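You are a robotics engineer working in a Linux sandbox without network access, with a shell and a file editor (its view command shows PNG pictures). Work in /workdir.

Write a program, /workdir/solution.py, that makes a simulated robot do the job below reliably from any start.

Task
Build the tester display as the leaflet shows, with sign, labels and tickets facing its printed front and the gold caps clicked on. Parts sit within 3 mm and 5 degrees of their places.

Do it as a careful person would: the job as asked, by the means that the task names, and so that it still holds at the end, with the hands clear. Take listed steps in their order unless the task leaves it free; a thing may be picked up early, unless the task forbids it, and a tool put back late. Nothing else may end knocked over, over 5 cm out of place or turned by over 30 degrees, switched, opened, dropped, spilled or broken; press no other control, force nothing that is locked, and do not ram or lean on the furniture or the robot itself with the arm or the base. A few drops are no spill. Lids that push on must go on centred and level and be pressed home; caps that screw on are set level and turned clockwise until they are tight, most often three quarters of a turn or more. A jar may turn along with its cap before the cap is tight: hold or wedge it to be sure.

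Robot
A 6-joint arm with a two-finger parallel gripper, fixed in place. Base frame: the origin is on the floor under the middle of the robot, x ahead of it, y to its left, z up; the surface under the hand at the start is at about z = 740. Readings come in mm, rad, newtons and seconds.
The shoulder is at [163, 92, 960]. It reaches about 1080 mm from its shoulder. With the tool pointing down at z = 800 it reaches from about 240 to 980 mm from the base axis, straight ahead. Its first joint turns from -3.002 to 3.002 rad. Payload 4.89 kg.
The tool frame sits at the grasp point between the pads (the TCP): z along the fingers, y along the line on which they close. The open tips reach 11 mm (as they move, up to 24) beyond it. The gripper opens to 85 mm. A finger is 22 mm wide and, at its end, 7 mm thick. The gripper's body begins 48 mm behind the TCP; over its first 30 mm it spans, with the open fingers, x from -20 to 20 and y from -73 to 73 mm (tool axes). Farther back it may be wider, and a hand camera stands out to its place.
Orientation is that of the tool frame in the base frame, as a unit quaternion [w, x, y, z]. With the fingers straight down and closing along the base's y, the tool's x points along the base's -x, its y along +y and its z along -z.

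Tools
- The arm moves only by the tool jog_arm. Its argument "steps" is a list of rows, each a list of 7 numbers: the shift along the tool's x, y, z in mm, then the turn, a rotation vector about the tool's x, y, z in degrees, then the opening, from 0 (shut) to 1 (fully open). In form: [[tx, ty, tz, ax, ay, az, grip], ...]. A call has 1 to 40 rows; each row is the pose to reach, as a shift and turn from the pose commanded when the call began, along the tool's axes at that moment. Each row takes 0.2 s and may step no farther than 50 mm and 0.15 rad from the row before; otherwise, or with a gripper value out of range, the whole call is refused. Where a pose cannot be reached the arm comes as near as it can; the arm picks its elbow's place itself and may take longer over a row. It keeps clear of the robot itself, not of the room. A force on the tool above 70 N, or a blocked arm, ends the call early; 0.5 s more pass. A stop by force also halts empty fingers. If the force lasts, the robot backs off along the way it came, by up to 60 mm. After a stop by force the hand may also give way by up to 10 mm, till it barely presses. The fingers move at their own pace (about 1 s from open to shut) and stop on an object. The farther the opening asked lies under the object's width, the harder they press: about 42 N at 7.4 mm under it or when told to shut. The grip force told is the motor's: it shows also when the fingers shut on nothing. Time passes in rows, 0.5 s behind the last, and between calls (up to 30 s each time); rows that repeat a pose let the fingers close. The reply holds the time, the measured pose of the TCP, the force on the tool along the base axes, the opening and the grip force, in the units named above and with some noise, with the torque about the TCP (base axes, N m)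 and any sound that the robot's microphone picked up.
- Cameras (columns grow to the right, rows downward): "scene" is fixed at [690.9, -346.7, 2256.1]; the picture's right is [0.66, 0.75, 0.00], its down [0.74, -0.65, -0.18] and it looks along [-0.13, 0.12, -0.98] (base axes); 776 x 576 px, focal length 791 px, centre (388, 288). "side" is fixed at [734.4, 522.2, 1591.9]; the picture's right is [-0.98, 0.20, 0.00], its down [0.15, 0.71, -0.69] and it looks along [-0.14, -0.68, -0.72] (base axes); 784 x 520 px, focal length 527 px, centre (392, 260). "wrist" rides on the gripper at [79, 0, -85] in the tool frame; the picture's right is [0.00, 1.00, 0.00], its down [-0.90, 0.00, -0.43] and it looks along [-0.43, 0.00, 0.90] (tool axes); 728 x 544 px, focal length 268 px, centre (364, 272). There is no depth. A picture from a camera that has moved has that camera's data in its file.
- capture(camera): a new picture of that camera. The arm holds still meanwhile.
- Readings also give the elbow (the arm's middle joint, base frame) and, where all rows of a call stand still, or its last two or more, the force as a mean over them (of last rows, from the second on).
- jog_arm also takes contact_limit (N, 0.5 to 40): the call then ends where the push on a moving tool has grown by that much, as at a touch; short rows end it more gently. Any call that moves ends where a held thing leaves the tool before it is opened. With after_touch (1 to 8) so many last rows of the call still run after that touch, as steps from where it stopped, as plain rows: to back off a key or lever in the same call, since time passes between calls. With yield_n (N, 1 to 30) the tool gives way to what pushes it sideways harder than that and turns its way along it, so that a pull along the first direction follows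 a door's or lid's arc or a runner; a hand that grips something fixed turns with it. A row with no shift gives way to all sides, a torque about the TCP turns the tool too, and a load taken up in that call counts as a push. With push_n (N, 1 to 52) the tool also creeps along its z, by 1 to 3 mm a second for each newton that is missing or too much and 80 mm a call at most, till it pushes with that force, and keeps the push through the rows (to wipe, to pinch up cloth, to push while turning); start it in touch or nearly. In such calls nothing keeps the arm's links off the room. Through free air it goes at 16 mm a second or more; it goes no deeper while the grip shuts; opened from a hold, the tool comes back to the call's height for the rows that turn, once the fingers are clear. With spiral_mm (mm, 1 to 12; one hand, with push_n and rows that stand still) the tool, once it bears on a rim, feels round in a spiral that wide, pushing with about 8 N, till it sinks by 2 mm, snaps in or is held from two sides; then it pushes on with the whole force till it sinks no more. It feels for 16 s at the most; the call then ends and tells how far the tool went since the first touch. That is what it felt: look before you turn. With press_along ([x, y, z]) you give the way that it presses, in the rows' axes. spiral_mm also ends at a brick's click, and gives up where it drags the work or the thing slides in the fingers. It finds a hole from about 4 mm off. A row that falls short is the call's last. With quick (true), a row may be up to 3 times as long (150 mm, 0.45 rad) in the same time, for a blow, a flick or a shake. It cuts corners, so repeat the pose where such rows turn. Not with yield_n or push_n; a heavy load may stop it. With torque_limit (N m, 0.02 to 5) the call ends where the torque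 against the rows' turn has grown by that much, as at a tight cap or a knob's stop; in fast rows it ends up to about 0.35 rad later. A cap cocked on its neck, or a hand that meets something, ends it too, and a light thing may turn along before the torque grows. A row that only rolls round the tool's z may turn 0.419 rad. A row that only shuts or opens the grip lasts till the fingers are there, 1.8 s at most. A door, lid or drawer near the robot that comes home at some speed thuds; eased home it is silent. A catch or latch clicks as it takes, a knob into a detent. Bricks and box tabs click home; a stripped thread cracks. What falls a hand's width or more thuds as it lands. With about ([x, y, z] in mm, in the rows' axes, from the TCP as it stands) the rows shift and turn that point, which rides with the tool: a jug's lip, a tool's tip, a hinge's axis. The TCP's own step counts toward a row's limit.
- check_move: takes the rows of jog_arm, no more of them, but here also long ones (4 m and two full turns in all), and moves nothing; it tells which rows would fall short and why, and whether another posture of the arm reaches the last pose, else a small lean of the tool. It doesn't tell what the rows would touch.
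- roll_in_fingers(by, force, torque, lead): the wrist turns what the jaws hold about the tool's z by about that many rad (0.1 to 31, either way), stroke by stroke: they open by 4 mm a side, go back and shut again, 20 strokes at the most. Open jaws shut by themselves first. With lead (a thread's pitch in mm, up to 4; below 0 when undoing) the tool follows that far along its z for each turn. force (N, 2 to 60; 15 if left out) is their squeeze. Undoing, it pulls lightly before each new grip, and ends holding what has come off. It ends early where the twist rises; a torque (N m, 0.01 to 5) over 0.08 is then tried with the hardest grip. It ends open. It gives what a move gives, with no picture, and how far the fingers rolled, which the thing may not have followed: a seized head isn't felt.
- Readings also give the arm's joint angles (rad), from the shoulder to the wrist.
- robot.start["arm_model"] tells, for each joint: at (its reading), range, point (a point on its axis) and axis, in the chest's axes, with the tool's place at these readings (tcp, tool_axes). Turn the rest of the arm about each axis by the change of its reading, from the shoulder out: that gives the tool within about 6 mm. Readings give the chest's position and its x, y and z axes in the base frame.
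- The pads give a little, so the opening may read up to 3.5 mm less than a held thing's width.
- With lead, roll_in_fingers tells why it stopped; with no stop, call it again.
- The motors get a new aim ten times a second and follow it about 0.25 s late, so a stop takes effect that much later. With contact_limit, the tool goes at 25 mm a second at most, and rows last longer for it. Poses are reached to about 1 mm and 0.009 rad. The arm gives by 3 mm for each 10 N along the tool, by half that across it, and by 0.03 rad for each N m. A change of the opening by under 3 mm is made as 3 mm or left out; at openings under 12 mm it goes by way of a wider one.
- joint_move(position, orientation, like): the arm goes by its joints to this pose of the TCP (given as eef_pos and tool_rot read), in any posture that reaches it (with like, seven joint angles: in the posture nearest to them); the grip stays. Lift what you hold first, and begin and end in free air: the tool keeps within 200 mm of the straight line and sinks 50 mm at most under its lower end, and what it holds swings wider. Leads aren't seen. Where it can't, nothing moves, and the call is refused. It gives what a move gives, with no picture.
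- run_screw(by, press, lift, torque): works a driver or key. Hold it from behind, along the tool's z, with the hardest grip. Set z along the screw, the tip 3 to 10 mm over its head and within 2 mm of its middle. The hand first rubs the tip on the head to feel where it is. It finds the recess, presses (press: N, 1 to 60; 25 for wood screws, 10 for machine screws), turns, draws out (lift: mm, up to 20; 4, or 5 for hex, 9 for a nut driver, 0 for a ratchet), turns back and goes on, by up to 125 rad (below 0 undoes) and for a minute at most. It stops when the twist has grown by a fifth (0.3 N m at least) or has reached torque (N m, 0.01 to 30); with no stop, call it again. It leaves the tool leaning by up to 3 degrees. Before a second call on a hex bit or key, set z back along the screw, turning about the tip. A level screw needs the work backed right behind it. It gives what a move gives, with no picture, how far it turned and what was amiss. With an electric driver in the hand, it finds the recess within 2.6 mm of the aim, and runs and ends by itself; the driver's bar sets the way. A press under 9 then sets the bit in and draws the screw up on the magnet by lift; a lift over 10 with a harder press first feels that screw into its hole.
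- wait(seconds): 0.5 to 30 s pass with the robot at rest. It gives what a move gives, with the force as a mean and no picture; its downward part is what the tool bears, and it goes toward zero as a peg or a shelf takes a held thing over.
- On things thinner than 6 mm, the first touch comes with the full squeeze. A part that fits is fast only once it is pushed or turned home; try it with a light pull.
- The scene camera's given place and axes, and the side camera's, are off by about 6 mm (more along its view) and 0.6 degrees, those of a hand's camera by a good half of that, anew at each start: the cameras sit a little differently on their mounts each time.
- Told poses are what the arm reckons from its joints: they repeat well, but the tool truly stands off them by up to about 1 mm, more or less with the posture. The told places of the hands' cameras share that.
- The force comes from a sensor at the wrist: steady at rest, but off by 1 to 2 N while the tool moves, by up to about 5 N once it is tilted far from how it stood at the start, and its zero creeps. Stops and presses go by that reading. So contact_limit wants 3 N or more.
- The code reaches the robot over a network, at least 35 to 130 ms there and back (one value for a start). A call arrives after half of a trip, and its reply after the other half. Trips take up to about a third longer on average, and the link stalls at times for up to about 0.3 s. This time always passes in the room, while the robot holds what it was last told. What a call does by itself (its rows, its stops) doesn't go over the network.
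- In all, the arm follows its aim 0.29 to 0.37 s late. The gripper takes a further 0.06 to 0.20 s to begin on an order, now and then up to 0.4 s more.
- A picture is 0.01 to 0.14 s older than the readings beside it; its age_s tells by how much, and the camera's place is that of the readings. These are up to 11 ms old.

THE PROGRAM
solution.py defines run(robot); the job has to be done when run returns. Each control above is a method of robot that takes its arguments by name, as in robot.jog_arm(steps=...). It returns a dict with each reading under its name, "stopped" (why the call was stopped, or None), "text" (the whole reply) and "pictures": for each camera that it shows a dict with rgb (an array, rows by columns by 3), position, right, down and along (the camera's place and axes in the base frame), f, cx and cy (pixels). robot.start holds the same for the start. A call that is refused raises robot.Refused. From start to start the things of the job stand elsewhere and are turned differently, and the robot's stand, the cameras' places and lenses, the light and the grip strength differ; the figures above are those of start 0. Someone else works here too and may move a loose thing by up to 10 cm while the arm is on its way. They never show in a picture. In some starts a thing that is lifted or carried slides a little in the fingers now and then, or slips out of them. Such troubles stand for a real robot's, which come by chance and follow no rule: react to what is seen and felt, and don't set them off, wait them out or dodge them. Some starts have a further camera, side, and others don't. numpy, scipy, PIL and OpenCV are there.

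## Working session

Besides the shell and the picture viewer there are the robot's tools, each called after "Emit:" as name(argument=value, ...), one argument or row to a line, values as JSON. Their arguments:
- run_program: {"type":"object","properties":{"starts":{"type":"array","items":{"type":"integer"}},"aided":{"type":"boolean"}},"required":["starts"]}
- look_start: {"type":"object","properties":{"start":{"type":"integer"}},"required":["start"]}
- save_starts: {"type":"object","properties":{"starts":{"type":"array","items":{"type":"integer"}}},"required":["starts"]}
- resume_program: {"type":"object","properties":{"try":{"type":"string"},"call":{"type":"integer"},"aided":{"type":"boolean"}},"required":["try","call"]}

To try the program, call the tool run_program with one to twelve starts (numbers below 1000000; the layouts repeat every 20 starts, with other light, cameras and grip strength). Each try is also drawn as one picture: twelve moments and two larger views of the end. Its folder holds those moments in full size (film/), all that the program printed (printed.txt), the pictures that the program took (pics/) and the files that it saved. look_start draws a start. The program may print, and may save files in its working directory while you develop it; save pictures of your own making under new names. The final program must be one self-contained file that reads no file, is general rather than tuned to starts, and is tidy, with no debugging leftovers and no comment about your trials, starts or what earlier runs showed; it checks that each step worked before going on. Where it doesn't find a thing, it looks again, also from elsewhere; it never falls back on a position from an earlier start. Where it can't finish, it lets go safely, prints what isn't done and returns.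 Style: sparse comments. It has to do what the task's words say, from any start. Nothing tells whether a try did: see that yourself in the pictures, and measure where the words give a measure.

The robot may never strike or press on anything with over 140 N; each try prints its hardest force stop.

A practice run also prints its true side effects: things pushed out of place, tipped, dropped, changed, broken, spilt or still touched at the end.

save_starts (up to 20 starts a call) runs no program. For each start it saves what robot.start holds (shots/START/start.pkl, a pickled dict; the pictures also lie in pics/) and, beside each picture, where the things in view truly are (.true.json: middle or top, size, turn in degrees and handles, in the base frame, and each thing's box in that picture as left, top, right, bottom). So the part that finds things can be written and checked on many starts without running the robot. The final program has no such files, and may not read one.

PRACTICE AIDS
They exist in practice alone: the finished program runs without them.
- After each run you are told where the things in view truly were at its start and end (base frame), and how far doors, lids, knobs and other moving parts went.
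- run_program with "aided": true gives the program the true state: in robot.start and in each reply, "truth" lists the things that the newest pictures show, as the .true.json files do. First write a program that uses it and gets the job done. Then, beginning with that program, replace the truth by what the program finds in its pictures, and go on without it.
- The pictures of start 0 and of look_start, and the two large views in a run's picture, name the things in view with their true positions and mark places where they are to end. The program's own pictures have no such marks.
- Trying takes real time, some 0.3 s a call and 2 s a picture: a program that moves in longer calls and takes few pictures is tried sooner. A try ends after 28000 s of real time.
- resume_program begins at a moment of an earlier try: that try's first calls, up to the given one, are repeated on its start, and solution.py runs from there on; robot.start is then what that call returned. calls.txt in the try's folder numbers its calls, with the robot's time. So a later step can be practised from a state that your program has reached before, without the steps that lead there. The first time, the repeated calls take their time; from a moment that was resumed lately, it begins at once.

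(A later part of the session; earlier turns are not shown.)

```bash
cd /workdir; cat dev/p3*.py
```

```text
# ---------------------------------------------------------------- seeing

class View:
    """A picture with its camera. For the hand camera also the tool's pose and the hand's outline."""

    def __init__(self, picture):
        self.rgb = np.asarray(picture["rgb"], np.float32)
        axes = np.array([picture["right"], picture["down"], picture["along"]], float).T
        self.told = frame(Rotation.from_matrix(axes).as_matrix(), picture["position"])
        self.camera, self.tool, self.blockers = self.told, None, []
        self.focal = picture["f"]
        self.centre = np.array([picture["cx"], picture["cy"]]) - 0.5

    def project(self, points, camera=None):
        camera = self.camera if camera is None else camera
        local = (points - camera[:3, 3]) @ camera[:3, :3]
        return local[..., :2] / np.maximum(local[..., 2:], 1e-3) * self.focal + self.centre

    def shows(self, points, blockers=(), border=4):
        pixels = self.project(points)
        size = np.array(self.rgb.shape[1::-1])
        seen = ((pixels > border) & (pixels < size - border)).all(1)
        for solid in (*self.blockers, *blockers):
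            seen &= ~solid.hides(self.camera[:3, 3], points)
        return seen

    def covered(self, pixels, solids, distance=1500.0):
        """Which pixels look at one of the solids, within a distance."""
        rays = unit(np.c_[(pixels - self.centre) / self.focal, np.ones(len(pixels))])
        ends, hit = apply(self.camera, distance * rays), np.zeros(len(pixels), bool)
        for solid in solids:
            hit |= solid.hides(self.camera[:3, 3], ends)
        return hit

    def sample(self, pixels, image=None):
        image = self.rgb if image is None else image
        flat = np.clip(pixels, -9, 9999).astype(np.float32).reshape(len(pixels), -1, 2)
        values = cv2.remap(image, flat[..., 0], flat[..., 1], cv2.INTER_LINEAR,
                           borderMode=cv2.BORDER_REPLICATE)
        return values.reshape(pixels.shape[:-1] + image.shape[2:])

    def colours(self, points):
        return self.sample(self.project(points))


class Trace:
    """The picture's edges that lie across a shape's outline, within reach pixels of it."""
    STEP = 0.25

    def __init__(self, view, shape, pose, reach, blockers=(), floor=-np.inf):
        points, tangents = shape.outline(apply(inv(pose), view.camera[:3, 3]))
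        world = apply(pose, points)
        pixels = view.project(world)
        along = view.project(apply(pose, points + 0.1 * tangents)) - pixels
        depth = norm(world - view.camera[:3, 3], axis=1)
        keep = view.shows(world, blockers) & (world[:, 2] > floor)
        keep &= norm(along, axis=1) * depth / view.focal > 0.015
        self.view, self.points, self.pixels = view, points[keep], pixels[keep]
        along = unit(along[keep])
        self.normals = np.c_[along[:, 1], -along[:, 0]]
        self.offsets = np.arange(-np.ceil(reach) - 2, np.ceil(reach) + 2.01, self.STEP)
        self.peaks = self.where = np.zeros((0, len(self.offsets)))
        if not keep.any():
            return
        across = self.pixels[:, None] + self.offsets[:, None] * self.normals[:, None]
        profile = sum(view.sample(across + k * along[:, None]) for k in (-1, 0, 1)) / 3
        slope = gaussian_filter1d(profile, 0.6 / self.STEP, axis=1, order=1) / self.STEP
        slope = slope.mean(2) if shape.bright else np.sqrt((slope ** 2).mean(2))
        before, after = np.roll(slope, 1, 1), np.roll(slope, -1, 1)
        level = np.maximum(slope - 1.5, 0)
        self.peaks = np.where((slope > before) & (slope >= after), level / (level + 3), 0)
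        bend = np.minimum(before - 2 * slope + after, -1e-6)
        self.where = self.offsets + self.STEP * np.clip((before - after) / (2 * bend), -1, 1)

    def jacobian(self, pose, axes):
        """Pixels across each edge for one mm or degree of each of the six motions about axes."""
        moved = [axes @ twist(0.05 * e) @ inv(axes) @ pose for e in np.eye(6)]
        return np.stack([((self.view.project(apply(m, self.points)) - self.pixels)
                          * self.normals).sum(1) / 0.05 for m in moved], 1)

    def nearest(self, reach):
        """Offset and strength of the likeliest edge for each sample."""
        score = self.peaks * np.exp(-(self.offsets / reach) ** 2) * (np.abs(self.offsets) < 1.5 * reach)
        rows, best = np.arange(len(score)), score.argmax(1)
        return self.where[rows, best], self.peaks[rows, best] * (score[rows, best] > 0)


def vote(shape, pose, views, span, axes, **hidden):
    """The motion within span that lays most of the outline on edges."""
    span = np.array(span, float)
    rates = [Trace(view, shape, pose, 0, **hidden).jacobian(pose, axes) for view in views]
    if not sum(map(len, rates)):
        return np.zeros(6)
    typical = np.percentile(np.abs(np.vstack(rates)), 85, axis=0)
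    cell = max(0.7, (np.prod((2 * span * typical + 1)[span > 0]) / 12000) ** (1 / (span > 0).sum()))
    steps = [np.linspace(-s, s, 2 * int(np.ceil(s * t / cell)) + 1) for s, t in zip(span, typical)]
    grid = np.array(list(itertools.product(*steps)), np.float32)
    score = np.zeros(len(grid))
    for view, rate in zip(views, rates):
        if len(rate):
            trace = Trace(view, shape, pose, min(90, (np.abs(rate) @ span).max()), **hidden)
            spread = gaussian_filter1d(trace.peaks, cell / Trace.STEP, axis=1).astype(np.float32)
            for row in range(0, len(rate), 1 + len(rate) // 400):
                index = (grid @ rate[row] - trace.offsets[0]) / Trace.STEP + 0.5
                score += spread[row].take(index.astype(int), mode="clip")
    score *= 1 - 0.03 * norm(grid / np.maximum(span, 1e-6), axis=1)
    return grid[score.argmax()].astype(float)


def fit(shape, pose, views, span, loose, axes=None, **hidden):
    """Lays a shape on the pictures. Returns its pose and the share of its outline that is borne out.

    span is how far to search and loose how far to trust each of the six motions about axes.
    """
    own = axes is None
    axes = pose if own else axes
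    start, span, loose = pose, np.array(span, float), np.array(loose, float)
    motion = vote(shape, pose, views, span, axes, **hidden) if span.any() else np.zeros(6)
    stiffness = 1 / np.maximum(loose, 1e-4) ** 2
    share = 0.0
    for reach in (2.5, 2.0, 1.5, 1.2, 1.2):
        here = axes @ twist(motion)
        pose = here @ inv(axes) @ start
        traces = [Trace(view, shape, pose, 1.5 * reach, **hidden) for view in views]
        traces = [trace for trace in traces if len(trace.points)]
        if sum(len(trace.points) for trace in traces) < 12:
            return pose, 0.0
        rate = np.vstack([trace.jacobian(pose, here) for trace in traces])
        offset, strength = np.hstack([trace.nearest(reach) for trace in traces])
        step = np.zeros(6)
        for _ in range(4):
            miss = offset - rate @ step
            weight = strength ** 2 / (1 + (3 * miss / reach) ** 2)
            step = np.linalg.solve(rate.T * weight @ rate + np.diag(stiffness),
                                   rate.T * weight @ offset - stiffness * motion)
        motion = untwist(twist(motion) @ twist(step))
        share = np.mean((np.abs(offset - rate @ step) < 0.8) & (strength > 0.25))
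    return axes @ twist(motion) @ inv(axes) @ start, share


def coloured(rgb, colour):
    """How well white-balanced pixels match a colour, from 0 to 1."""
    hue, tolerance, low, high = COLOURS[colour]
    hsv = cv2.cvtColor(np.float32(rgb).reshape(len(rgb), -1, 3), cv2.COLOR_RGB2HSV).reshape(rgb.shape)
    match = np.clip((tolerance - np.abs(wrap(hsv[..., 0] - hue))) / 4 + 0.5, 0, 1)
    match *= np.clip(np.minimum(hsv[..., 1] - low, high + 0.02 - hsv[..., 1]) / 0.06 + 0.5, 0, 1)
    darkest, brightest = BRIGHTNESS.get(colour, (25, 999))
    return np.float32(match * (hsv[..., 2] > darkest) * (hsv[..., 2] < brightest))


def white_of(view):
    pixels = view.rgb[::4, ::4].reshape(-1, 3)
    level = pixels.min(1)
    low, high = np.percentile(level, [85, 96])
    return np.median(pixels[(level >= low) & (level <= high)], axis=0)


def blur_of(view):
    """The variance of a picture's blur in pixels, by how much smoothing flattens its strongest edges."""
    fine, coarse = (np.hypot(*np.gradient(cv2.GaussianBlur(view.rgb.mean(2), (0, 0), s))) for s in (0.6, 2))
    edges = (coarse > np.percentile(coarse, 98)) & (fine >= 0.9 * cv2.dilate(fine, np.ones((3, 3))))
    ratio = np.median(fine[edges] / coarse[edges]) ** 2
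    return (4 - 0.36 * ratio) / (ratio - 1)


def plan_view(views, images, centre, half, cell):
    """Images laid onto the level plane through the frame centre; NaN where no view shows it."""
    x, y = grid_of(half, cell)
    points = apply(centre, np.stack([x, y, 0 * x], -1))
    total, count = np.zeros(x.shape), np.zeros(x.shape)
    for view, image in zip(views, images):
        seen = view.shows(points.reshape(-1, 3)).reshape(x.shape)
        total += seen * view.sample(view.project(points), image)
        count += seen
    return np.float32(np.where(count > 0, total / np.maximum(count, 1), np.nan))


def matches(plan, pattern, centre, cell, angles, contrast):
    """For each angle the pose at which the pattern fits the plan best, the best first."""
    found = []
    middle = (np.array(plan.shape[::-1]) - 1) / 2
    pattern = np.float32((pattern - pattern.mean()) / pattern.std() / pattern.size)
    rows, columns = pattern.shape
    for angle in angles:
        turning = cv2.getRotationMatrix2D(tuple(middle), float(angle), 1)
        turned = cv2.warpAffine(plan, turning, plan.shape[::-1], borderMode=cv2.BORDER_REPLICATE)
        mean, square = (cv2.blur(a, (columns, rows), anchor=(0, 0))[:1 - rows, :1 - columns]
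                        for a in (turned, turned ** 2))
        score = cv2.matchTemplate(turned, pattern, cv2.TM_CCORR)
        _, best, _, corner = cv2.minMaxLoc(score / np.sqrt(np.abs(square - mean ** 2) + contrast ** 2))
        offset = (corner + (np.array([columns, rows]) - 1) / 2 - middle) * cell
        found.append((best, centre @ turn(z=angle) @ shift(*offset)))
    return sorted(found, key=lambda match: -match[0])


def find_mat(views, around):
    cell, centre = 8.0, shift(*around[:2], TABLE_Z + MAT_THICKNESS)
    masks = []
    for view in views:
        rgb = cv2.GaussianBlur(view.rgb * (235 / white_of(view)), (0, 0), 1.2)
        masks.append(coloured(rgb, "mat") * (np.abs(rgb[..., 2] - 140) < 60))
    plan = np.nan_to_num(plan_view(views, masks, centre, (1150, 1150), cell))
    x, y = grid_of(np.array(MAT_SIZE) / 2 + 50, cell)
    pattern = np.float32((np.abs(x) < MAT_SIZE[0] / 2) & (np.abs(y) < MAT_SIZE[1] / 2))
    score, pose = matches(plan, pattern, centre, cell, range(0, 180, 3), 0.3)[0]
    dbg("mat", score, untwist(pose))  #dbg
    return pose if score > 0.25 else None


def ink_on_paper(view):
    grey, ground = view.rgb.max(2) + 5, cv2.blur(view.rgb, (9, 9))
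    colourless = cv2.dilate(np.ptp(view.rgb, axis=2), np.ones((3, 3))) < 0.15 * ground.max(2)
    light = cv2.erode(ground.min(2), np.ones((5, 5))) > 0.42 * white_of(view).mean()
    return colourless * light * np.clip(0.85 - grey / cv2.morphologyEx(grey, cv2.MORPH_CLOSE, np.ones((7, 7))), 0, 0.3)


def find_leaflet(views, mat):
    """The middle of the leaflet's foot, by its print, or None."""
    cell, centre = 4.0, mat @ shift(0, MAT_SIZE[1] / 2 + 130, -MAT_THICKNESS)
    plan = np.sqrt(np.nan_to_num(plan_view(views, map(ink_on_paper, views), centre, (900, 120), cell)))
    plan = np.pad(plan, ((50, 50), (0, 0)))
    x, y = grid_of((LEAFLET_WIDTH / 2 + 50, 70), cell)
    pattern = np.float32(np.abs(x) < LEAFLET_WIDTH / 2) * ((np.abs(y) < 5) + 0.5 * (y > 35))
    score, pose = matches(plan, pattern, centre, cell, range(-20, 21), 0.1)[0]
    dbg("leaflet", score, untwist(inv(mat) @ pose))  #dbg
    return pose if score > 0.15 else None


def find_plate(shape, views, mat, foot, enough, blockers=()):
    cell, centre = 3.0, raised(mat, foot + shape.height)
    images = [cv2.GaussianBlur(view.rgb.mean(2), (0, 0), 0.8) for view in views]
    plan = plan_view(views, images, centre, (520, 520), cell)
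    plan = np.nan_to_num(plan, nan=float(np.nanmedian(plan)))
    best = None, enough
    for _, pose in matches(plan, shape.drawing(cell), centre, cell, range(0, 360, 3), 12)[:4]:
        found = fit(shape, raised(pose, -shape.height), views, (9, 9, 0, 0, 0, 2.5),
                    (20, 20, 3, 0, 0, 5), blockers=blockers)
        dbg("plate", _, untwist(inv(mat) @ found[0]), found[1])  #dbg
        best = max(best, found, key=lambda f: f[1])
    return best[0]


def colour_peaks(kind, colour, views, mat):
    """Poses at which the kind's core shows the colour from all views, the best first."""
    cell, height = 3.0, RACK_FLOOR if kind.rack else 0.0
    x, y = grid_of(np.array(MAT_SIZE) / 2 + (40, 75), cell)
    images = [cv2.GaussianBlur(coloured(cv2.GaussianBlur(view.rgb, (0, 0), 0.8), colour), (0, 0), 0.8)
              for view in views]
    total, count = np.zeros(x.shape), np.zeros(x.shape)
    core = kind.core
    floor = apply(mat, np.stack([x, y, 0 * x + height], -1))
    for view, image in zip(views, images):
        middle = floor + core[:, 2].mean() * UP
        steep = unit(view.camera[:3, 3] - middle)[..., 2] ** 2
        weight = steep * view.shows(middle.reshape(-1, 3)).reshape(x.shape)
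        for point in core:
            total += weight * view.sample(view.project(floor + mat[:3, :3] @ point), image)
        count += weight * len(core)
    score = cv2.GaussianBlur(total / np.maximum(count, 0.3 * len(core)), (0, 0), 1)
    score -= cv2.GaussianBlur(score, (0, 0), 9, borderType=cv2.BORDER_REPLICATE)
    rows, columns = np.nonzero((score == maximum_filter(score, 11)) & (score > 0.12))
    peaks = sorted(zip(rows, columns), key=lambda peak: -score[peak])
    return [mat @ shift(x[peak], y[peak], height) for peak in peaks]


def colour_share(part, pose, views, blockers=()):
    """How much of a part's core shows its colour; 1 if none of that is in sight."""
    shares = []
    for view in views if part.kind.core is not None else ():
        points = apply(pose, part.kind.core)
        points = points[view.shows(points, blockers)]
        if len(points) > 2:
            shares.append(sum(coloured(view.colours(points), colour) for colour in part.own_colours).mean())
    return np.mean(shares) if shares else 1.0


def evidence(view, colour, alike):
    """1 where a picture shows a colour, 0 where that may be one of the alike things or it is dark, else -1."""
    rgb = cv2.GaussianBlur(view.rgb, (0, 0), 0.7)
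    image = coloured(rgb, "dark") - 1
    if colour in ("steel", "mirror"):
        image = np.maximum(image, coloured(rgb, "mat") * (colour == "mirror") - 1)
        rgb, colour = rgb * (245 / white_of(view).mean()), "steel"
    rows, columns = np.nonzero(coloured(rgb, colour) > 0.5)
    image[rows, columns] = ~view.covered(np.c_[columns, rows], alike + view.blockers)
    return cv2.morphologyEx(image, cv2.MORPH_CLOSE, np.ones((5, 5)))


def edge_field(view):
    """The direction of a picture's edges as cosine and sine of twice their angle, shorter where they are faint."""
    rgb = cv2.GaussianBlur(np.sqrt(view.rgb + 5), (0, 0), 0.7)
    dy, dx = np.gradient(rgb, axis=(0, 1))
    field = cv2.GaussianBlur(np.dstack([(dy ** 2 - dx ** 2).sum(2), -2 * (dx * dy).sum(2)]), (0, 0), 0.8)
    return cv2.GaussianBlur(field / (norm(field, axis=2, keepdims=True) + 0.15), (0, 0), 1.0)


def blobs(shape, views, images, mat, hiding, floors, near):
    """The places just over the floors where the images show a colour from all sides, the likeliest first."""
    steps = np.arange(-520.0, 520, 5), np.arange(-220.0, 380, 5), np.arange(-7.0, 130, 5)
    grid = apply(mat, np.stack(np.meshgrid(*steps, indexing="ij"), -1))
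    shown = np.array([view.sample(view.project(grid), image) for view, image in zip(views, images)])
    likely = (shown > 0.5).sum(0) > 1
    if not likely.any():
        return []
    heights = np.min([solid.distance(grid[likely]) for solid in floors], axis=0)
    share, shown = np.zeros(likely.shape, np.float32), shown[:, likely]
    seen = np.array([view.shows(grid[likely], hiding) for view in views]) * np.abs(shown)
    share[likely] = (seen * (shown > 0)).sum(0) / (seen.sum(0) + 0.4) * (heights < min(shape.height, 33))
    labels, _ = label(maximum_filter(share, 3) > 0.68)
    labels, weights, points = labels[share > 0.68], share[share > 0.68] ** 3, grid[share > 0.68]
    found = []
    for number in np.unique(labels):
        inside = labels == number
        middle = np.average(points[inside], axis=0, weights=weights[inside])
        size = min(weights[inside].sum() / shape.radius, 1.5)
        found.append((size / (1 + norm((middle - near)[:2]) / 150), middle))
    dbg("blobs", [(worth, apply(inv(mat), middle).round()) for worth, middle in sorted(found, key=lambda blob: -blob[0])[:4]])  #dbg
    return [middle for _, middle in sorted(found, key=lambda blob: -blob[0])]


class Likeness:
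    """Scores many poses of a part at once, by the colours and edges that some views show around a point."""

    def __init__(self, part, views, alike, things, around, floor):
        self.shape, self.views, self.around, self.floor = part.kind.shape, views, around, floor
        self.rng = np.random.default_rng(0)
        points, self.normals = self.shape.patches(1200, self.rng)
        self.paint = np.zeros(len(points), int)
        for colour, solid in part.kind.prints:
            self.paint[solid.distance(points) < 0] = part.colours.index(colour)
        edges = self.rng.permutation(self.shape.edges)[:70]
        self.points, self.edges = points - self.shape.middle, edges - np.r_[self.shape.middle, np.zeros(9)]
        self.images, self.fields = [], []
        for view in views:
            pixels = np.indices(view.rgb.shape[:2])[::-1, 2::4, 2::4]
            hidden = view.covered(pixels.reshape(2, -1).T, things + view.blockers,
                                  norm(view.camera[:3, 3] - around) - 0.3 * self.shape.radius)
            hidden = cv2.resize(np.float32(hidden).reshape(pixels.shape[1:]), view.rgb.shape[1::-1])[..., None]
            hidden[[0, -1]] = hidden[:, [0, -1]] = 1
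            image = np.dstack([evidence(view, colour, alike[colour]) for colour in part.colours])
            image = cv2.GaussianBlur(image, (0, 0), 1.2).reshape(image.shape)
            self.images.append(image * (1 - hidden * (image < 0)))
            self.images[-1][[0, -1]] = self.images[-1][:, [0, -1]] = 0
            self.fields.append(edge_field(view) * (1 - hidden))

    def colours(self, turns, places, count=150):
        """About the share of its silhouette that lies on its colours, less the share that lies on others."""
        points, normals, paint = self.points[:count], self.normals[:count], self.paint[:count]
        world, total = points @ turns.swapaxes(1, 2) + places[:, None], 0
        for view, image in zip(self.views, self.images):
            square = np.maximum(unit(view.camera[:3, 3] - self.around) @ turns @ normals.T, 0)
            total += (square * view.sample(view.project(world), image)[:, np.arange(len(paint)), paint]).mean(1)
        return 4 * total / len(self.views)

    def outline(self, turns, places):
        world, total = self.edges[:, :3] @ turns.swapaxes(1, 2) + places[:, None], 0
        further = world + self.edges[:, 3:6] @ turns.swapaxes(1, 2)
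        for view, field in zip(self.views, self.fields):
            sight = unit(view.camera[:3, 3] - self.around) @ turns
            facing = np.maximum(sight @ self.edges[:, 6:9].T, sight @ self.edges[:, 9:].T) > 0
            pixels = view.project(world)
            dx, dy = np.moveaxis(unit(view.project(further) - pixels), 2, 0)
            cosine, sine = np.moveaxis(view.sample(pixels, field), 2, 0)
            total += (facing * (cosine * (dx ** 2 - dy ** 2) + 2 * sine * dx * dy - 0.4)).mean(1)
        return total / len(self.views)

    def whole(self, turns, places):
        return self.colours(turns, places) + self.outline(turns, places)

    def climb(self, score, poses, sizes, tipping, tries=10):
        """Improves poses by random changes of shrinking sizes. Returns them with their scores, the best first."""
        turns, places = poses[:, :3, :3], poses[:, :3, 3]
        for size in sizes:
            change = self.rng.normal(0, size, (len(turns), tries, 6)) * (np.arange(tries) > 0)[:, None]
            change = change.reshape(-1, 6) * (tipping, tipping, 1, 1, 1, 1)
            turns = Rotation.from_rotvec(0.45 * change[:, :3]).as_matrix() @ turns.repeat(tries, 0)
            places = places.repeat(tries, 0) + (3 + 0.2 * self.shape.radius) * change[:, 3:]
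            places[:, 2] = np.maximum(places[:, 2], self.floor - (turns[:, 2] @ self.points[:150].T).min(1))
            scores = score(turns, places).reshape(-1, tries)
            best = tries * np.arange(len(scores)) + scores.argmax(1)
            turns, places, scores = turns[best], places[best], scores.max(1)
        order = np.argsort(-scores)
        return np.array(list(map(frame, turns[order], places[order]))), scores[order]

    def likely_poses(self, twins, tipping, count=120):
        """A few unlike poses that suit the views: level ones or, with tipping, any."""
        turns = Rotation.random(count, random_state=self.rng)
        if not tipping:
            turns = Rotation.from_rotvec(self.rng.uniform(-np.pi, np.pi, (count, 1)) * UP)
            turns *= Rotation.create_group("O")[np.arange(count) % 24]
        places = self.around + self.rng.normal(0, 0.25 * self.shape.radius, (count, 3))
        fresh = np.array(list(map(frame, turns.as_matrix(), places)))
        poses, _ = self.climb(self.colours, fresh, np.geomspace(1, 0.1, 14), tipping)
        fresh[:, :3, 3] = poses[0, :3, 3]
        twins = shift(*-self.shape.middle) @ twins @ shift(*self.shape.middle)
        poses = poses[:count // 2].repeat(2, 0) @ twins[np.arange(count) % len(twins)]
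        poses, _ = self.climb(self.whole, np.vstack([poses, fresh]), np.geomspace(0.4, 0.08, 7), tipping)
        poses, scores = self.climb(self.whole, poses[:count // 4], np.geomspace(0.15, 0.01, 14), tipping)
        found = []
        for pose in poses[scores > max(0.75 * scores[0], 0.1)]:
            apart = [self.shape.distance(apply(inv(other) @ pose, self.points)).max() for other in found]
            if len(found) < max(2, 5 / len(twins)) and min(apart, default=99) > 1 + self.shape.radius / 25:
                found.append(pose @ shift(*-self.shape.middle))
                dbg("  likely", tipping, self.whole(pose[None, :3, :3], pose[None, :3, 3]), tilt(pose), pose[:3, 3], level=2)  #dbg
        return found


def marks(part, pose, views, blockers=()):
    """Above zero if a part's groove, mouth or print shows where the pose has it, below if it doesn't."""
    if part.kind is POST:
        points, normal = spots([10], (-6, 0, 6), POST_TOP - np.arange(10, GROOVE - 8, 3)), (1, 0, 0)
    elif part.kind in (POT, CUP):
        points, normal = spots(*[np.linspace(-10, 10, 30)] * 2, [part.kind.shape.height]), UP
    elif part.kind is TICKET:
        return ticket_marks(part, pose, views, blockers)
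    elif part.kind is SIGN:
        points, normal = spots(np.linspace(-70, 70, 70), [-1.5], np.linspace(25, 70, 22)), (0, -1, 0)
    else:
        return 0.0
    points, found = apply(pose, points), []
    for view in views:
        sight = view.camera[:3, 3] - points.mean(0)
        square = unit(sight) @ pose[:3, :3] @ normal
        seen = view.shows(points, blockers)
        if square > 0.3 and seen.mean() > (0.5 if part.kind is SIGN else 0.999):
            rgb = view.colours(points[seen])
            if part.kind is POST:
                one, middle, other = rgb.reshape(3, -1).mean(1)
                contrast = np.log((one + other + 2) / (2 * middle + 2))
            elif part.kind is CUP:
                contrast = 0.5 - np.median(rgb) / white_of(view).mean()
            else:
                contrast = np.ptp(np.percentile(rgb.min(1) / (rgb.max(1) + 5), [25, 95]))
            found.append((contrast if part.kind is CUP else square / norm(sight), contrast))
    return max(found)[1] - 0.13 if found else 0.0


def label_turn(pose, views, blockers=()):
    """By how much a tester's label is turned off the front of pose."""
    angles = np.arange(-180.0, 180.0)
    out = np.c_[np.sin(np.radians(angles)), -np.cos(np.radians(angles)), 0 * angles]
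    points = apply(pose, 15 * out[:, None] + LABEL_HEIGHTS[:, None] * UP)
    evidence, looked, rise = np.zeros((3, 360))
    for view in views:
        sight = apply(inv(pose), view.camera[:3, 3]) - 15 * out - 37 * UP
        square = (unit(sight) * out).sum(1)
        seen = view.shows(points.reshape(-1, 3), blockers).reshape(360, -1)
        good = (square > np.maximum(0.1, 0.35 * norm(unit(sight)[:, :2], axis=1))) & (seen.sum(1) >= 6)
        if good.any():
            rgb = view.colours(points)
            pale = rgb.min(2) / np.maximum(rgb.max(2), 1)
            level = np.nanpercentile(np.where(seen, pale, np.nan)[good], 65, axis=1)
            evidence[good] += np.clip((level - 0.68) / 0.15, -1, 1)
            looked += good
            slope = gaussian_filter1d(pale, 1.5, axis=0, order=1, mode="wrap")
            rise += good * (slope * seen).mean(1) * square / norm(sight, axis=1)
    window = np.abs(wrap(angles[:, None] - angles)) < LABEL_HALF_ANGLE
    rough = np.argmax(window @ (evidence - 0.02 * gaussian_filter1d(np.float64(looked > 0), 30, mode="wrap")))
    if (window[rough] & (evidence > 0)).sum() < 15:
        return angles[rough] if evidence[np.abs(angles) < 35].sum() < -15 else 0.0
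    near = angles[rough] + np.arange(-14, 14.1, 0.25)
    left, right = (np.interp(near + s * LABEL_HALF_ANGLE, angles, rise, period=360) for s in (-1, 1))
    return wrap(near[gaussian_filter1d(left - right, 6).argmax()])


def drawn(word, width, height, cell):
    image = cv2.putText(np.zeros((200, 600), np.uint8), word, (20, 130), cv2.FONT_HERSHEY_TRIPLEX, 4, 255, 9)
    left, top, columns, rows = cv2.boundingRect(image)
    image = np.float32(image[top:top + rows, left:left + columns][::-1])
    image = cv2.resize(image, (round(width / cell), round(height / cell)), interpolation=cv2.INTER_AREA)
    return cv2.GaussianBlur(np.pad(image, 6), (0, 0), 1.5)


def ink_at(view, points):
    """For a grid of points on a coloured face, how much paler each is than its surroundings."""
    rgb = view.colours(points)
    pale = cv2.GaussianBlur(rgb.min(2) / (rgb.max(2) + 5), (0, 0), 0.8)
    return cv2.morphologyEx(pale, cv2.MORPH_TOPHAT, np.ones((19, 19)))


def ticket_marks(part, pose, views, blockers):
    cell, found = 0.3, []
    x, z = grid_of((19, 9), cell)
    points = apply(pose, np.stack([x, 0 * x - 1.5, z + 18.8], -1))
    word = drawn(*TICKET_WORDS[part.colour], cell)
    for view in views:
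        if unit(points.mean((0, 1)) - view.camera[:3, 3]) @ pose[:3, 1] > 0.3:
            seen = view.shows(points.reshape(-1, 3), blockers).reshape(x.shape)
            if seen.mean() > 0.3:
                found.append(matches(seen * ink_at(view, points), word, np.eye(4), cell, [0], 0.01)[0][0])
    return max(found) - 0.35 if found else 0.0


def lettering_turn(part, pose, view):
    """By how much the word on a pot's lid is turned, or None if it doesn't show."""
    cell = 0.3
    x, y = grid_of((19, 19), cell)
    points = apply(pose, np.stack([x, y, 0 * x + part.kind.shape.height], -1))
    inside = np.hypot(x, y) < 17
    if not view.shows(points[inside]).all():
        return None
    ink, word, angle = inside * ink_at(view, points), drawn(*LID_WORDS[part.colour], cell), 0.0
    for angles in (np.arange(0, 360, 4), np.arange(-4, 4.1, 0.25)):
        score, match = matches(ink, word, np.eye(4), cell, angle + angles, 0.01)[0]
        angle = heading(match)
    dbg("lettering", angle, score, level=2)  #dbg
    return angle if score > 0.7 else None


def calibrate(views, poses, base):
    """The hand camera's true place against its told one, and the base's pose, from views of it."""
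    found = []
    for view, pose in zip(views, poses):
        trace = Trace(view, BASE, pose, 2)
        offset, strength = trace.nearest(1.3)
        good = strength > 0.3
        found.append((trace.points[good], trace.normals[good],
                      (trace.pixels + offset[:, None] * trace.normals)[good]))

    def unpack(x):
        return twist(x[:6]), base @ standing(x[6:9], x[9])

    def misses(x):
        error, pose = unpack(x)
        return np.concatenate([((view.project(apply(pose, points), view.told @ error) - pixels)
                                * normals).sum(1) for view, (points, normals, pixels) in zip(views, found)])

    rough = least_squares(misses, np.zeros(10))
    fine = least_squares(misses, rough.x, loss="cauchy", f_scale=0.4)
    return unpack(fine.x)
```

```bash
cd /workdir; cat dev/p5.py
```

```text
# ---------------------------------------------------------------- the bench

TALLEST = 235.0
WHITE = 180.0  # the level to which white is brought in the hand camera's pictures
WRIST_RADIUS = 52.0
SIGHT = np.array([[79.0, 0.0, -85.0], [-0.17, 0.0, 0.985]])


def gap(points, solids, enough):
    """The least distance from the points to the solids, as far as it is under enough."""
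    low, high = points.min(0) - enough, points.max(0) + enough
    for solid in solids:
        extent = np.abs(solid.pose[:3, :3]) @ solid.half
        if (solid.pose[:3, 3] + extent > low).all() and (solid.pose[:3, 3] - extent < high).all():
            enough = min(enough, solid.distance(points).min())
    return enough


class Bench:
    """Knows what stands where, and takes the hand and its camera from place to place in between."""

    def __init__(self, robot):
        self.robot, self.arm = robot, Arm(robot)
        self.parts = leaflet()
        self.mat = self.base = self.leaflet = None
        self.surveyed, self.asides = False, itertools.cycle((70, -50, 130))
        self.held = self.hold = None
        self.error, self.mounts = np.eye(4), []
        self.balance = self.sharpening = None
        self.rng = np.random.default_rng(0)

    def part_of(self, kind):
        return next(part for part in self.parts if part.kind is kind)

    def standing_about(self, *but):
        return [p for p in self.parts if p.pose is not None and p is not self.held and p not in but]

    def things(self, *but):
        solids = [solid for part in self.standing_about(*but) for solid in part.solids()]
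        return solids + ([] if self.base is None or BASE in but else [BASE.solids[0].at(self.base)])

    def racks(self):
        return [block(*p.kind.rack[:2], -RACK_FLOOR, p.kind.rack[2] - RACK_FLOOR).at(p.home)
                for p in self.parts if p.home is not None]

    def floors(self):
        return [MAT.solids[0].at(self.mat), block(3000, 3000, -99, -MAT_THICKNESS).at(self.mat)]

    def grounds(self):
        return self.floors() + [BASE.solids[0].at(self.base)]

    def clear_of_ground(self, points):
        """Each point's distance from table, mat and base, with the base's holes left free."""
        on_base = apply(inv(self.base), points)
        base = np.where(BASE.over_holes(on_base), on_base[:, 2] + 18, BASE.distance(on_base))
        return np.min([base] + [solid.distance(points) for solid in self.floors()], axis=0)

    def cloths(self):
        return [block(300, 500, -MAT_THICKNESS, 25, s * (MAT_SIZE[0] / 2 + 160)).at(self.mat) for s in (-1, 1)]

    def room(self):
        """The wall and the leaning leaflet behind the mat, the cloths beside it, and the robot's stand."""
        foot, width = shift(0, MAT_SIZE[1] / 2 + 30, -MAT_THICKNESS), 1800
        if self.leaflet is not None:
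            foot, width = inv(self.mat) @ self.leaflet @ shift(y=-12), LEAFLET_WIDTH + 100
        solids = [block(width, 200, 0, 380, 0, 100).at(foot @ turn(x=-27)),
                  block(3000, 200, -99, 1500, 0, WALL_Y + 100)]
        if not self.surveyed:
            solids.append(block(MAT_SIZE[0] + 40, MAT_SIZE[1] + 40, 0, TALLEST))
        stand = [drum(200, -999, -110).at(shift(*self.arm.shoulder)), drum(120, -110, 90).at(shift(*self.arm.shoulder))]
        cloths = [cloth for cloth in self.cloths()
                  if all(cloth.distance(p.pose[None, :3, 3]) > 8 + 50 * p.fallen for p in self.standing_about())]
        return [solid.at(self.mat) for solid in solids] + cloths + stand

    def obstacles(self, *but):
        return self.room() + self.racks() + self.things(*but)

    def clearance(self, pose, opening, solids, enough, laden=False):
        points = hand_points(round(opening))
        if laden and self.held:
            points = np.vstack([points, apply(self.hold, self.held.kind.shape.skin)])
        wrist = gap(self.arm.posture(pose).balls, solids, enough + WRIST_RADIUS) - WRIST_RADIUS
        return gap(apply(pose, points), solids, wrist) if wrist > 0 else wrist

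    def within_reach(self, pose):
        inward = unit((self.arm.shoulder - pose[:3, 3]) * (1, 1, 0))
        for _ in range(60):
            if self.arm.posture(pose).stretch > 0.965:
                pose = shift(*10 * inward) @ pose
        return pose

    def routes(self, start, goal):
        """Ways from start to goal: straight, over the top, by the front, and then any way round."""
        yield [goal]
        top = max(start[2, 3], goal[2, 3])
        forward = -self.mat[:3, 1]
        options = itertools.product((0, 30, 70, 120, 180, 250, 330), (0, 50, 90, 150), (0, 50, 150))
        for rise, out, back in sorted(options, key=sum):
            ends = shift(*out * forward) @ start, shift(*back * forward) @ goal
            above = [self.within_reach(raised(pose, top + rise - pose[2, 3])) for pose in ends]
            yield [ends[0], *above, ends[1], goal]
        rng = np.random.default_rng(0)
        for size in np.linspace(60, 260, 300):
            ends = [raised(pose, rng.choice((0, 25, 60))) for pose in (start, goal)]
            vias = [self.within_reach(shift(*size * rng.uniform((-1, -1, 0), 1)) @ pose) for pose in ends]
            yield [ends[0], *vias, ends[1], goal]

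    def travel(self, goal):
        arm, start = self.arm, self.arm.aim
        solids = self.obstacles() + self.floors()
        opening = arm.width if self.held else max(arm.width, arm.opening)
        ends = [(pose[:3, 3], self.clearance(pose, opening, solids, 18, True)) for pose in (start, goal)]
        rooms = {}

        def free(pose, widening):
            key = pose.round(2).tobytes()
            if key not in rooms:
                reached = arm.reaches(pose, 0.01) or norm((pose - start)[:3, 3]) < 40
                rooms[key] = self.clearance(pose, opening, solids, 20, True) if reached else -np.inf
            return rooms[key] >= min(18, *(room - 1.5 + widening * norm(pose[:3, 3] - end)
                                           for end, room in ends))

        for widening, count in ((0.12, 85), (0.04, 85), (0.04, None), (0.0, None)):
            for route in itertools.islice(self.routes(start, goal), count):
                if all(free(pose, widening) for pose in route):
                    poses = [pose for a, b in zip([start] + route, route)
                             if not np.allclose(a, b, atol=1e-3) for pose in arm.sweep(a, b)]
                    if all(free(pose, widening) for pose in poses):
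                        dbg(" travel", widening, count, len(poses), untwist(inv(self.mat) @ goal)[:3], [e[1] for e in ends], level=2)  #dbg
                        return arm.follow(poses)
        raise NoWay("there is no free way for the hand")

    def vantage(self, point, distance, yaw=0.0, lean=0.0):
        """A tool pose from which the camera sees a point well, or None."""
        solids = self.obstacles() + self.floors()
        pose = frame((self.mat @ pointing_down(yaw, lean))[:3, :3])
        pose = shift(*point - apply(pose, SIGHT[0] + distance * SIGHT[1])) @ pose
        for rise in range(0, 200, 20):
            tried = self.within_reach(raised(pose, rise))
            if self.arm.reaches(tried) and self.clearance(tried, self.arm.width, solids, 25, True) >= 22:
                return tried
        return None

    def look(self):
        view = View(self.robot.capture(camera="wrist")["pictures"]["wrist"])
        if self.balance is None:
            self.balance, self.sharpening = WHITE / white_of(view), np.clip(2 * blur_of(view) - 0.9, 0, 2)
        detail = view.rgb - cv2.GaussianBlur(view.rgb, (0, 0), 1)
        view.rgb = np.float32(np.maximum(view.rgb + self.sharpening * detail, 0) * self.balance)
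        self.mounts.append(untwist(inv(self.arm.pose) @ view.told))
        view.tool = view.told @ inv(twist(np.median(self.mounts, axis=0)))
        view.camera = view.told @ self.error
        view.blockers = [solid.at(view.tool, 0.3) for solid in finger_solids(self.arm.width + 1.2)]
        dbg_view(view)  #dbg
        return view

    def look_from(self, stations):
        views = []
        for station in stations:
            pose = self.vantage(*station)
            if pose is not None:
                with contextlib.suppress(NoWay):
                    self.travel(pose)
                    views.append(self.look())
        return views

    def overview(self, aside=0):
        side = 1 if apply(inv(self.mat), self.arm.aim[:3, 3])[0] > 0 else -1
        there = [(apply(self.mat, (side * x, aside - 40, 0)), 410) for x in (330, 110, -110, -330)]
        back = [(apply(self.mat, (side * x, aside - 30, 0)), 450, 0, 25) for x in (-270, 0, 270)]
        return self.look_from(there + back)

    def look_round(self, point, distance):
        turns = (-90, 30), (0, 30), (0, -10), (90, 30), (160, 20)
        return self.look_from([(point, distance, *turning) for turning in turns])


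class Surveyor(Bench):
    """Finds the mat, the base and the parts, and the hand camera's true place."""

    def find_mat(self):
        for _ in range(4):
            picture = self.robot.capture(camera="scene")["pictures"]["scene"]
            self.mat = find_mat([View(picture)], self.arm.pose[:3, 3])
            if self.mat is not None:
                if self.mat[:3, 1] @ (self.mat[:3, 3] - self.arm.shoulder) < 0:
                    self.mat = self.mat @ turn(z=180)
                return
            inward = unit((self.arm.shoulder - self.arm.aim[:3, 3]) * (1, 1, 0))
            self.arm.glide(shift(*40 * inward + 50 * UP) @ self.arm.aim)
        raise Trouble("the mat isn't to be seen")

    def find_base(self, views):
        """The base's rough pose; views gains closer ones."""
        for _ in range(2):
            base = find_plate(BASE, views, self.mat, BASE_THICKNESS, 0.25)
            middle = (self.mat if base is None else base)[:3, 3]
            views += self.look_from([(middle, 340, 90), (middle, 340, -90)])
            if base is not None:
                return standing(middle, heading(base))
        raise Trouble("the base isn't to be seen")

    def calibrate(self, views, span):
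        fits = [fit(BASE, self.base, [view], (span, span, 0.7 * span, 0, 0, span / 8), (20, 20, 9, 1, 1, 2),
                    blockers=self.things(BASE)) for view in views]
        good = [(view, pose) for view, (pose, share) in zip(views, fits) if share > 0.5]
        dbg("calibration shares", [share for _, share in fits])  #dbg
        if len(good) < 3:
            raise Trouble("the base isn't seen well enough")
        self.error, self.base = calibrate(*zip(*good), self.base)
        dbg("calibration", untwist(self.error), untwist(self.base))  #dbg
        self.mat[2, 3] = self.base[2, 3] - BASE_THICKNESS
        for view in views:
            view.camera = view.told @ self.error

    def survey(self):
        self.surveyed, self.base = False, None
        for part in self.parts:
            part.pose = part.home = None
        self.find_mat()
        views = self.overview()
        self.base = self.find_base(views)
        self.calibrate(views, 12)
        self.mat, _ = fit(MAT, self.mat, views, (40, 40, 0, 0, 0, 4), (50, 50, 0, 0, 0, 5),
                          blockers=self.things())
        self.leaflet = find_leaflet(views, self.mat)
        order = (SHELF, POST, SIGN, TESTER, SUPPORT, POT, CAP, TICKET, CUP)
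        for part in sorted(self.parts, key=lambda p: order.index(p.kind)):
            pose, score = self.locate(part, views)
            part.pose = pose if score > 0.42 else None
        self.surveyed = all(part.pose is not None for part in self.parts if part.kind is POST)
        middle = self.base[:3, 3]
        views += self.look_from([(middle, 200, -90), (middle, 230, 0, 25), (middle, 190, 0, -10),
                                 (middle, 200, 90), (middle, 220, 170, -15)])
        self.calibrate(views, 3)
        for part in self.standing_about():
            part.pose = self.facing(part, self.refit(part, part.pose, views, 2)[0], views)
            if part.kind.rack:
                part.home = standing(part.pose[:3, 3], heading(part.pose))
        self.find_missing(views)
        self.surveyed = True

    def survey_again(self):
        """Looks whether the base and the loose parts are still where they were, and finds them if not."""
        views = self.overview()
        try:
            self.follow_base(views)
        except Trouble:
            self.move_base(self.find_base(views))
            self.follow_base(views, 6)
        for part in self.standing_about():
            if not part.done:
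                pose, score = self.rate(part, part.pose, views, 3)
                dbg("again", part.name, score, level=1 + (score > 0.7))  #dbg
                if score < 0.55 or norm((pose - part.pose)[:3, 3]) > 3:
                    part.lose()
        self.find_missing(views)

    def find_missing(self, views):
        for part in self.parts:
            if part.pose is None:
                part.pose = self.search(part, views)
        if any(part.pose is None for part in self.parts):
            views = views + self.overview(next(self.asides))
            for part in self.parts:
                if part.pose is None:
                    part.pose = self.search(part, views)

    def move_base(self, base):
        for part in self.parts:
            if part.done:
                part.pose = base @ inv(self.base) @ part.pose
        self.base = base

    def follow_base(self, views, span=3):
        hiding = self.held.solids() if self.held else []
        base, share = fit(BASE, self.base, views, (span, span, 0, 0, 0, span / 6), (5, 5, 1, 0, 0, 1),
                          blockers=self.things(BASE) + hiding)
        dbg("base", untwist(inv(self.base) @ base), share, level=1 + (share > 0.8))  #dbg
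        covered = any(part.pose is None for part in self.parts if part.kind in (SIGN, SHELF))
        if share < (0.33 if covered else 0.5):
            raise Trouble("the base isn't where it was")
        self.move_base(base)

    def refit(self, part, pose, views, span):
        """A loose part's pose and the share of its outline that is borne out."""
        kind, askew = part.kind, tilt(pose) > 3
        yaw = 0 if kind.round and tilt(pose) < 8 else 10
        loose = np.array([30, 30, 0.6, 0, 0, yaw])
        spans = np.array([span, span, 0, 0, 0, min(span, yaw, 6)])
        racked = kind.rack and tilt(pose) < 8
        if kind is SIGN and racked:
            loose[3], spans[3] = 3, 4 * (span < 6)
        elif len(views) > 2 and askew:
            loose[2:5] = 4, 8, 8
        axes = standing(apply(pose, kind.shape.middle * (tilt(pose) > 20)), heading(pose))
        pose, share = fit(kind.shape, pose, views, spans, loose, axes,
                          blockers=self.things(part) + ([] if racked else self.racks()),
                          floor=self.mat[2, 3] + kind.rack[2] + 1 if racked else part.veil(pose))
        return self.rested(part, pose), share

    def rested(self, part, pose):
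        """The pose of a fallen part, put right on the surface that it lies on."""
        if tilt(pose) < 20:
            return pose
        shape, up = part.kind.shape, pose[2, :3]
        if norm(up - up.round()) * shape.radius < 1.5 and not part.kind.round:
            pose = pose @ shift(*shape.middle) @ turn(*np.degrees(np.cross(up.round(), up))) @ shift(*-shape.middle)
        air = gap(apply(pose, shape.skin), self.grounds(), 9)
        return raised(pose, -air * (abs(air) < 2))

    def rate(self, part, guess, views, span):
        pose, share = self.refit(part, guess, views, span)
        return pose, share * min(1.0, 0.4 + colour_share(part, pose, views, self.things(part)))

    def guesses(self, part, views):
        """Poses in which a part may be standing on the mat or in its rack."""
        kind, others = part.kind, self.things(part)
        if kind is SHELF:
            levels = (0, BASE_THICKNESS) if self.surveyed else (0,)
            return [find_plate(kind.shape, views, self.mat, level, 0.0, others) for level in levels]
        poses = [pose for pose in colour_peaks(kind, part.colour, views, self.mat)
                 if gap(apply(pose, [(0, 0, 12)]), others, 9) > 6
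                 and sum(view.shows(apply(pose, kind.core), others).mean() > 0.6 for view in views) > 1][:8]
        if kind is SIGN:
            poses += [pose @ shift(y=-2) @ turn(x=-3) for pose in poses]
        if kind is POT:
            for pose in list(poses):
                on_mat = apply(inv(self.mat), pose[:3, 3])
                over = np.abs(on_mat[:2]) - np.array(MAT_SIZE) / 2
                if over.max() > -5:
                    out = np.sign(on_mat) * np.r_[over == over.max(), 0]
                    poses.append(pose @ shift(*-5 * out - 4 * UP) @ turn(*14 * np.cross(UP, out)))
                    poses.append(raised(pose, -MAT_THICKNESS))
        return poses

    def locate(self, part, views):
        """The pose of a part that stands upright, and how well the views bear it out."""
        pose, score = None, 0.0
        for guess in self.guesses(part, views):
            if guess is not None and score < 0.85:
                pose, score = max((pose, score), self.rate(part, guess, views, 9), key=lambda f: f[1])
        dbg("located", part.name, None if pose is None else untwist(inv(self.mat) @ pose), score)  #dbg
        return None if pose is None else self.facing(part, pose, views), score

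    def alike(self, part):
        """For each of a part's colours the other things that may show it."""
        table = [(3000, 1000, -10, -9, 0, s * (MAT_SIZE[1] / 2 + 498)) for s in (-1, 1)]
        table += [(1000, 3000, -10, -9, s * (MAT_SIZE[0] / 2 + 498)) for s in (-1, 1)]
        small = self.things(part, BASE, self.part_of(SHELF))
        others = {"white": self.things(part) + [block(*piece).at(self.mat) for piece in table],
                  "wood": small + self.racks(), "gold": small + self.cloths()}
        return {colour: [solid.at(np.eye(4), 1) for solid in others.get(colour, small)]
                for colour in part.colours}

    def scrutinise(self, part, views, around):
        """The pose of a part that lies in any way around a point, and how well close views bear it out."""
        kind, about = part.kind, self.things(part) + self.racks()
        under = circle(kind.shape.radius, 0)[:, :3] + around * (1, 1, 0)
        floor = next(z for z in self.mat[2, 3] + np.arange(-10, 30) if self.clear_of_ground(under + z * UP).max() > 0)
        likeness = Likeness(part, views, self.alike(part), about, around, floor - 1)
        twins = np.array([kind.twin(*twin) for twin in kind.twins])
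        swing = 180 / kind.shape.radius
        span = np.array([1.5, 1.5, 1.5 + kind.shape.height / 40, swing, swing, 0 if kind.round else 2])

        def judged(pose, handicap, span):
            pose, share = fit(kind.shape, pose, views, span, 2 * span, pose @ shift(*kind.shape.middle),
                              blockers=about, floor=part.veil(pose))
            skin = apply(pose, kind.shape.skin)
            colours = likeness.colours(pose[None, :3, :3], apply(pose, [kind.shape.middle]), None)[0]
            share += np.clip(marks(part, pose, views, about), -0.1, 0.1)
            dbg("  fit", tilt(pose), share, colours, gap(skin, about + self.floors(), 9), level=2)  #dbg
            rests = gap(skin, about + self.floors(), 9) < 4 and self.clear_of_ground(skin).min() > -3
            return (rests * (share + colours / 2 - handicap), pose,
                    share * min(1.0, (1 if part.at_home(pose) else 0.5) + 1.5 * colours))

        guesses = [(pose, 0.04 * tipping) for tipping in (0, 1) for pose in likeness.likely_poses(twins, tipping)]
        guesses += [] if part.pose is None else [(part.pose, 0)]
        found = [judged(pose @ twin, handicap, span) for (pose, handicap), twin in itertools.product(guesses, twins)]
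        found.sort(key=lambda f: -f[0])
        found += [judged(pose, 0.04, 2.5 * span) for _, pose, share in found[:2] if share < 0.75]
        worth, pose, share = max(found, key=lambda f: f[0], default=(0, None, 0))
        if worth <= 0:
            return None, 0.0
        if tilt(pose) < 3:
            pose = standing(pose[:3, 3], heading(pose))
        dbg("searched", part.name, apply(inv(self.mat) @ pose, kind.shape.middle), tilt(pose), share)  #dbg
        return self.rested(part, self.facing(part, pose, views)), share

    def look_closely(self, part, point):
        views, part.doubted = self.look_round(point, 150 + part.kind.shape.radius), True
        dbg_state(self, "searched " + part.name, middle=point, close=len(views))  #dbg
        return self.scrutinise(part, views, point) if len(views) > 1 else (None, 0.0)

    def whereabouts(self, part, views):
        """Places at which a part's colour shows in views from afar, the likeliest first."""
        alike = self.alike(part)
        hiding = self.grounds() + self.room()
        hiding += [solid.at(np.eye(4), 2) for solid in self.things(part, BASE) + self.racks()]
        floors = self.grounds() + self.racks()
        floors += [solid for other in self.standing_about() if other.kind is SHELF for solid in other.solids()]
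        images = [np.max([evidence(view, colour, alike[colour]) for colour in part.own_colours], axis=0)
                  for view in views]
        near = self.base[:3, 3] if part.last_seen is None else part.last_seen
        return blobs(part.kind.shape, views, images, self.mat, hiding, floors, near)

    def search(self, part, views):
        """The pose of a part that may stand or lie anywhere, or None."""
        upright, score = self.locate(part, views)
        places = self.whereabouts(part, views)[:3]
        if score > 0.42:
            part.pose = upright
            places.insert(0, apply(upright, part.kind.shape.middle))
        if part.last_seen is not None:
            places.append(np.r_[part.last_seen[:2], self.base[2, 3]])
        best = (upright, score - 0.1)
        for i, place in enumerate(places):
            if all(norm(place - other) > 0.6 * part.kind.shape.radius for other in places[:i]):
                best = max(best, self.look_closely(part, place), key=lambda found: found[1])
                if best[1] > 0.66:
                    break
        return best[0] if best[1] > 0.55 else None

    def facing(self, part, pose, views):
        """A part's pose, turned as its groove or its print shows."""
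        kind, others = part.kind, self.things(part)
        if kind is TESTER and tilt(pose) < 20:
            return pose @ turn(z=label_turn(pose, views, others))
        if kind is POT and tilt(pose) < 20:
            for view in sorted(views, key=lambda v: norm(v.camera[:3, 3] - pose[:3, 3])):
                angle = lettering_turn(part, pose, view)
                if angle is not None:
                    return pose @ turn(z=angle)
        if kind.round:
            return pose
        near = [view for view in views if kind is POST or norm(view.camera[:3, 3] - pose[:3, 3]) < 260]
        poses = [pose @ kind.twin(*twin) for twin in (kind.twins if kind is TICKET else ((0, 0), (0, 180)))]
        scores = [marks(part, twin, near, others + self.racks()) for twin in poses]
        dbg("marks", part.name, scores, level=1 + (scores[0] > max(scores) - 0.02))  #dbg
        return poses[np.argmax(scores)] if max(scores) > scores[0] + 0.09 else pose
```

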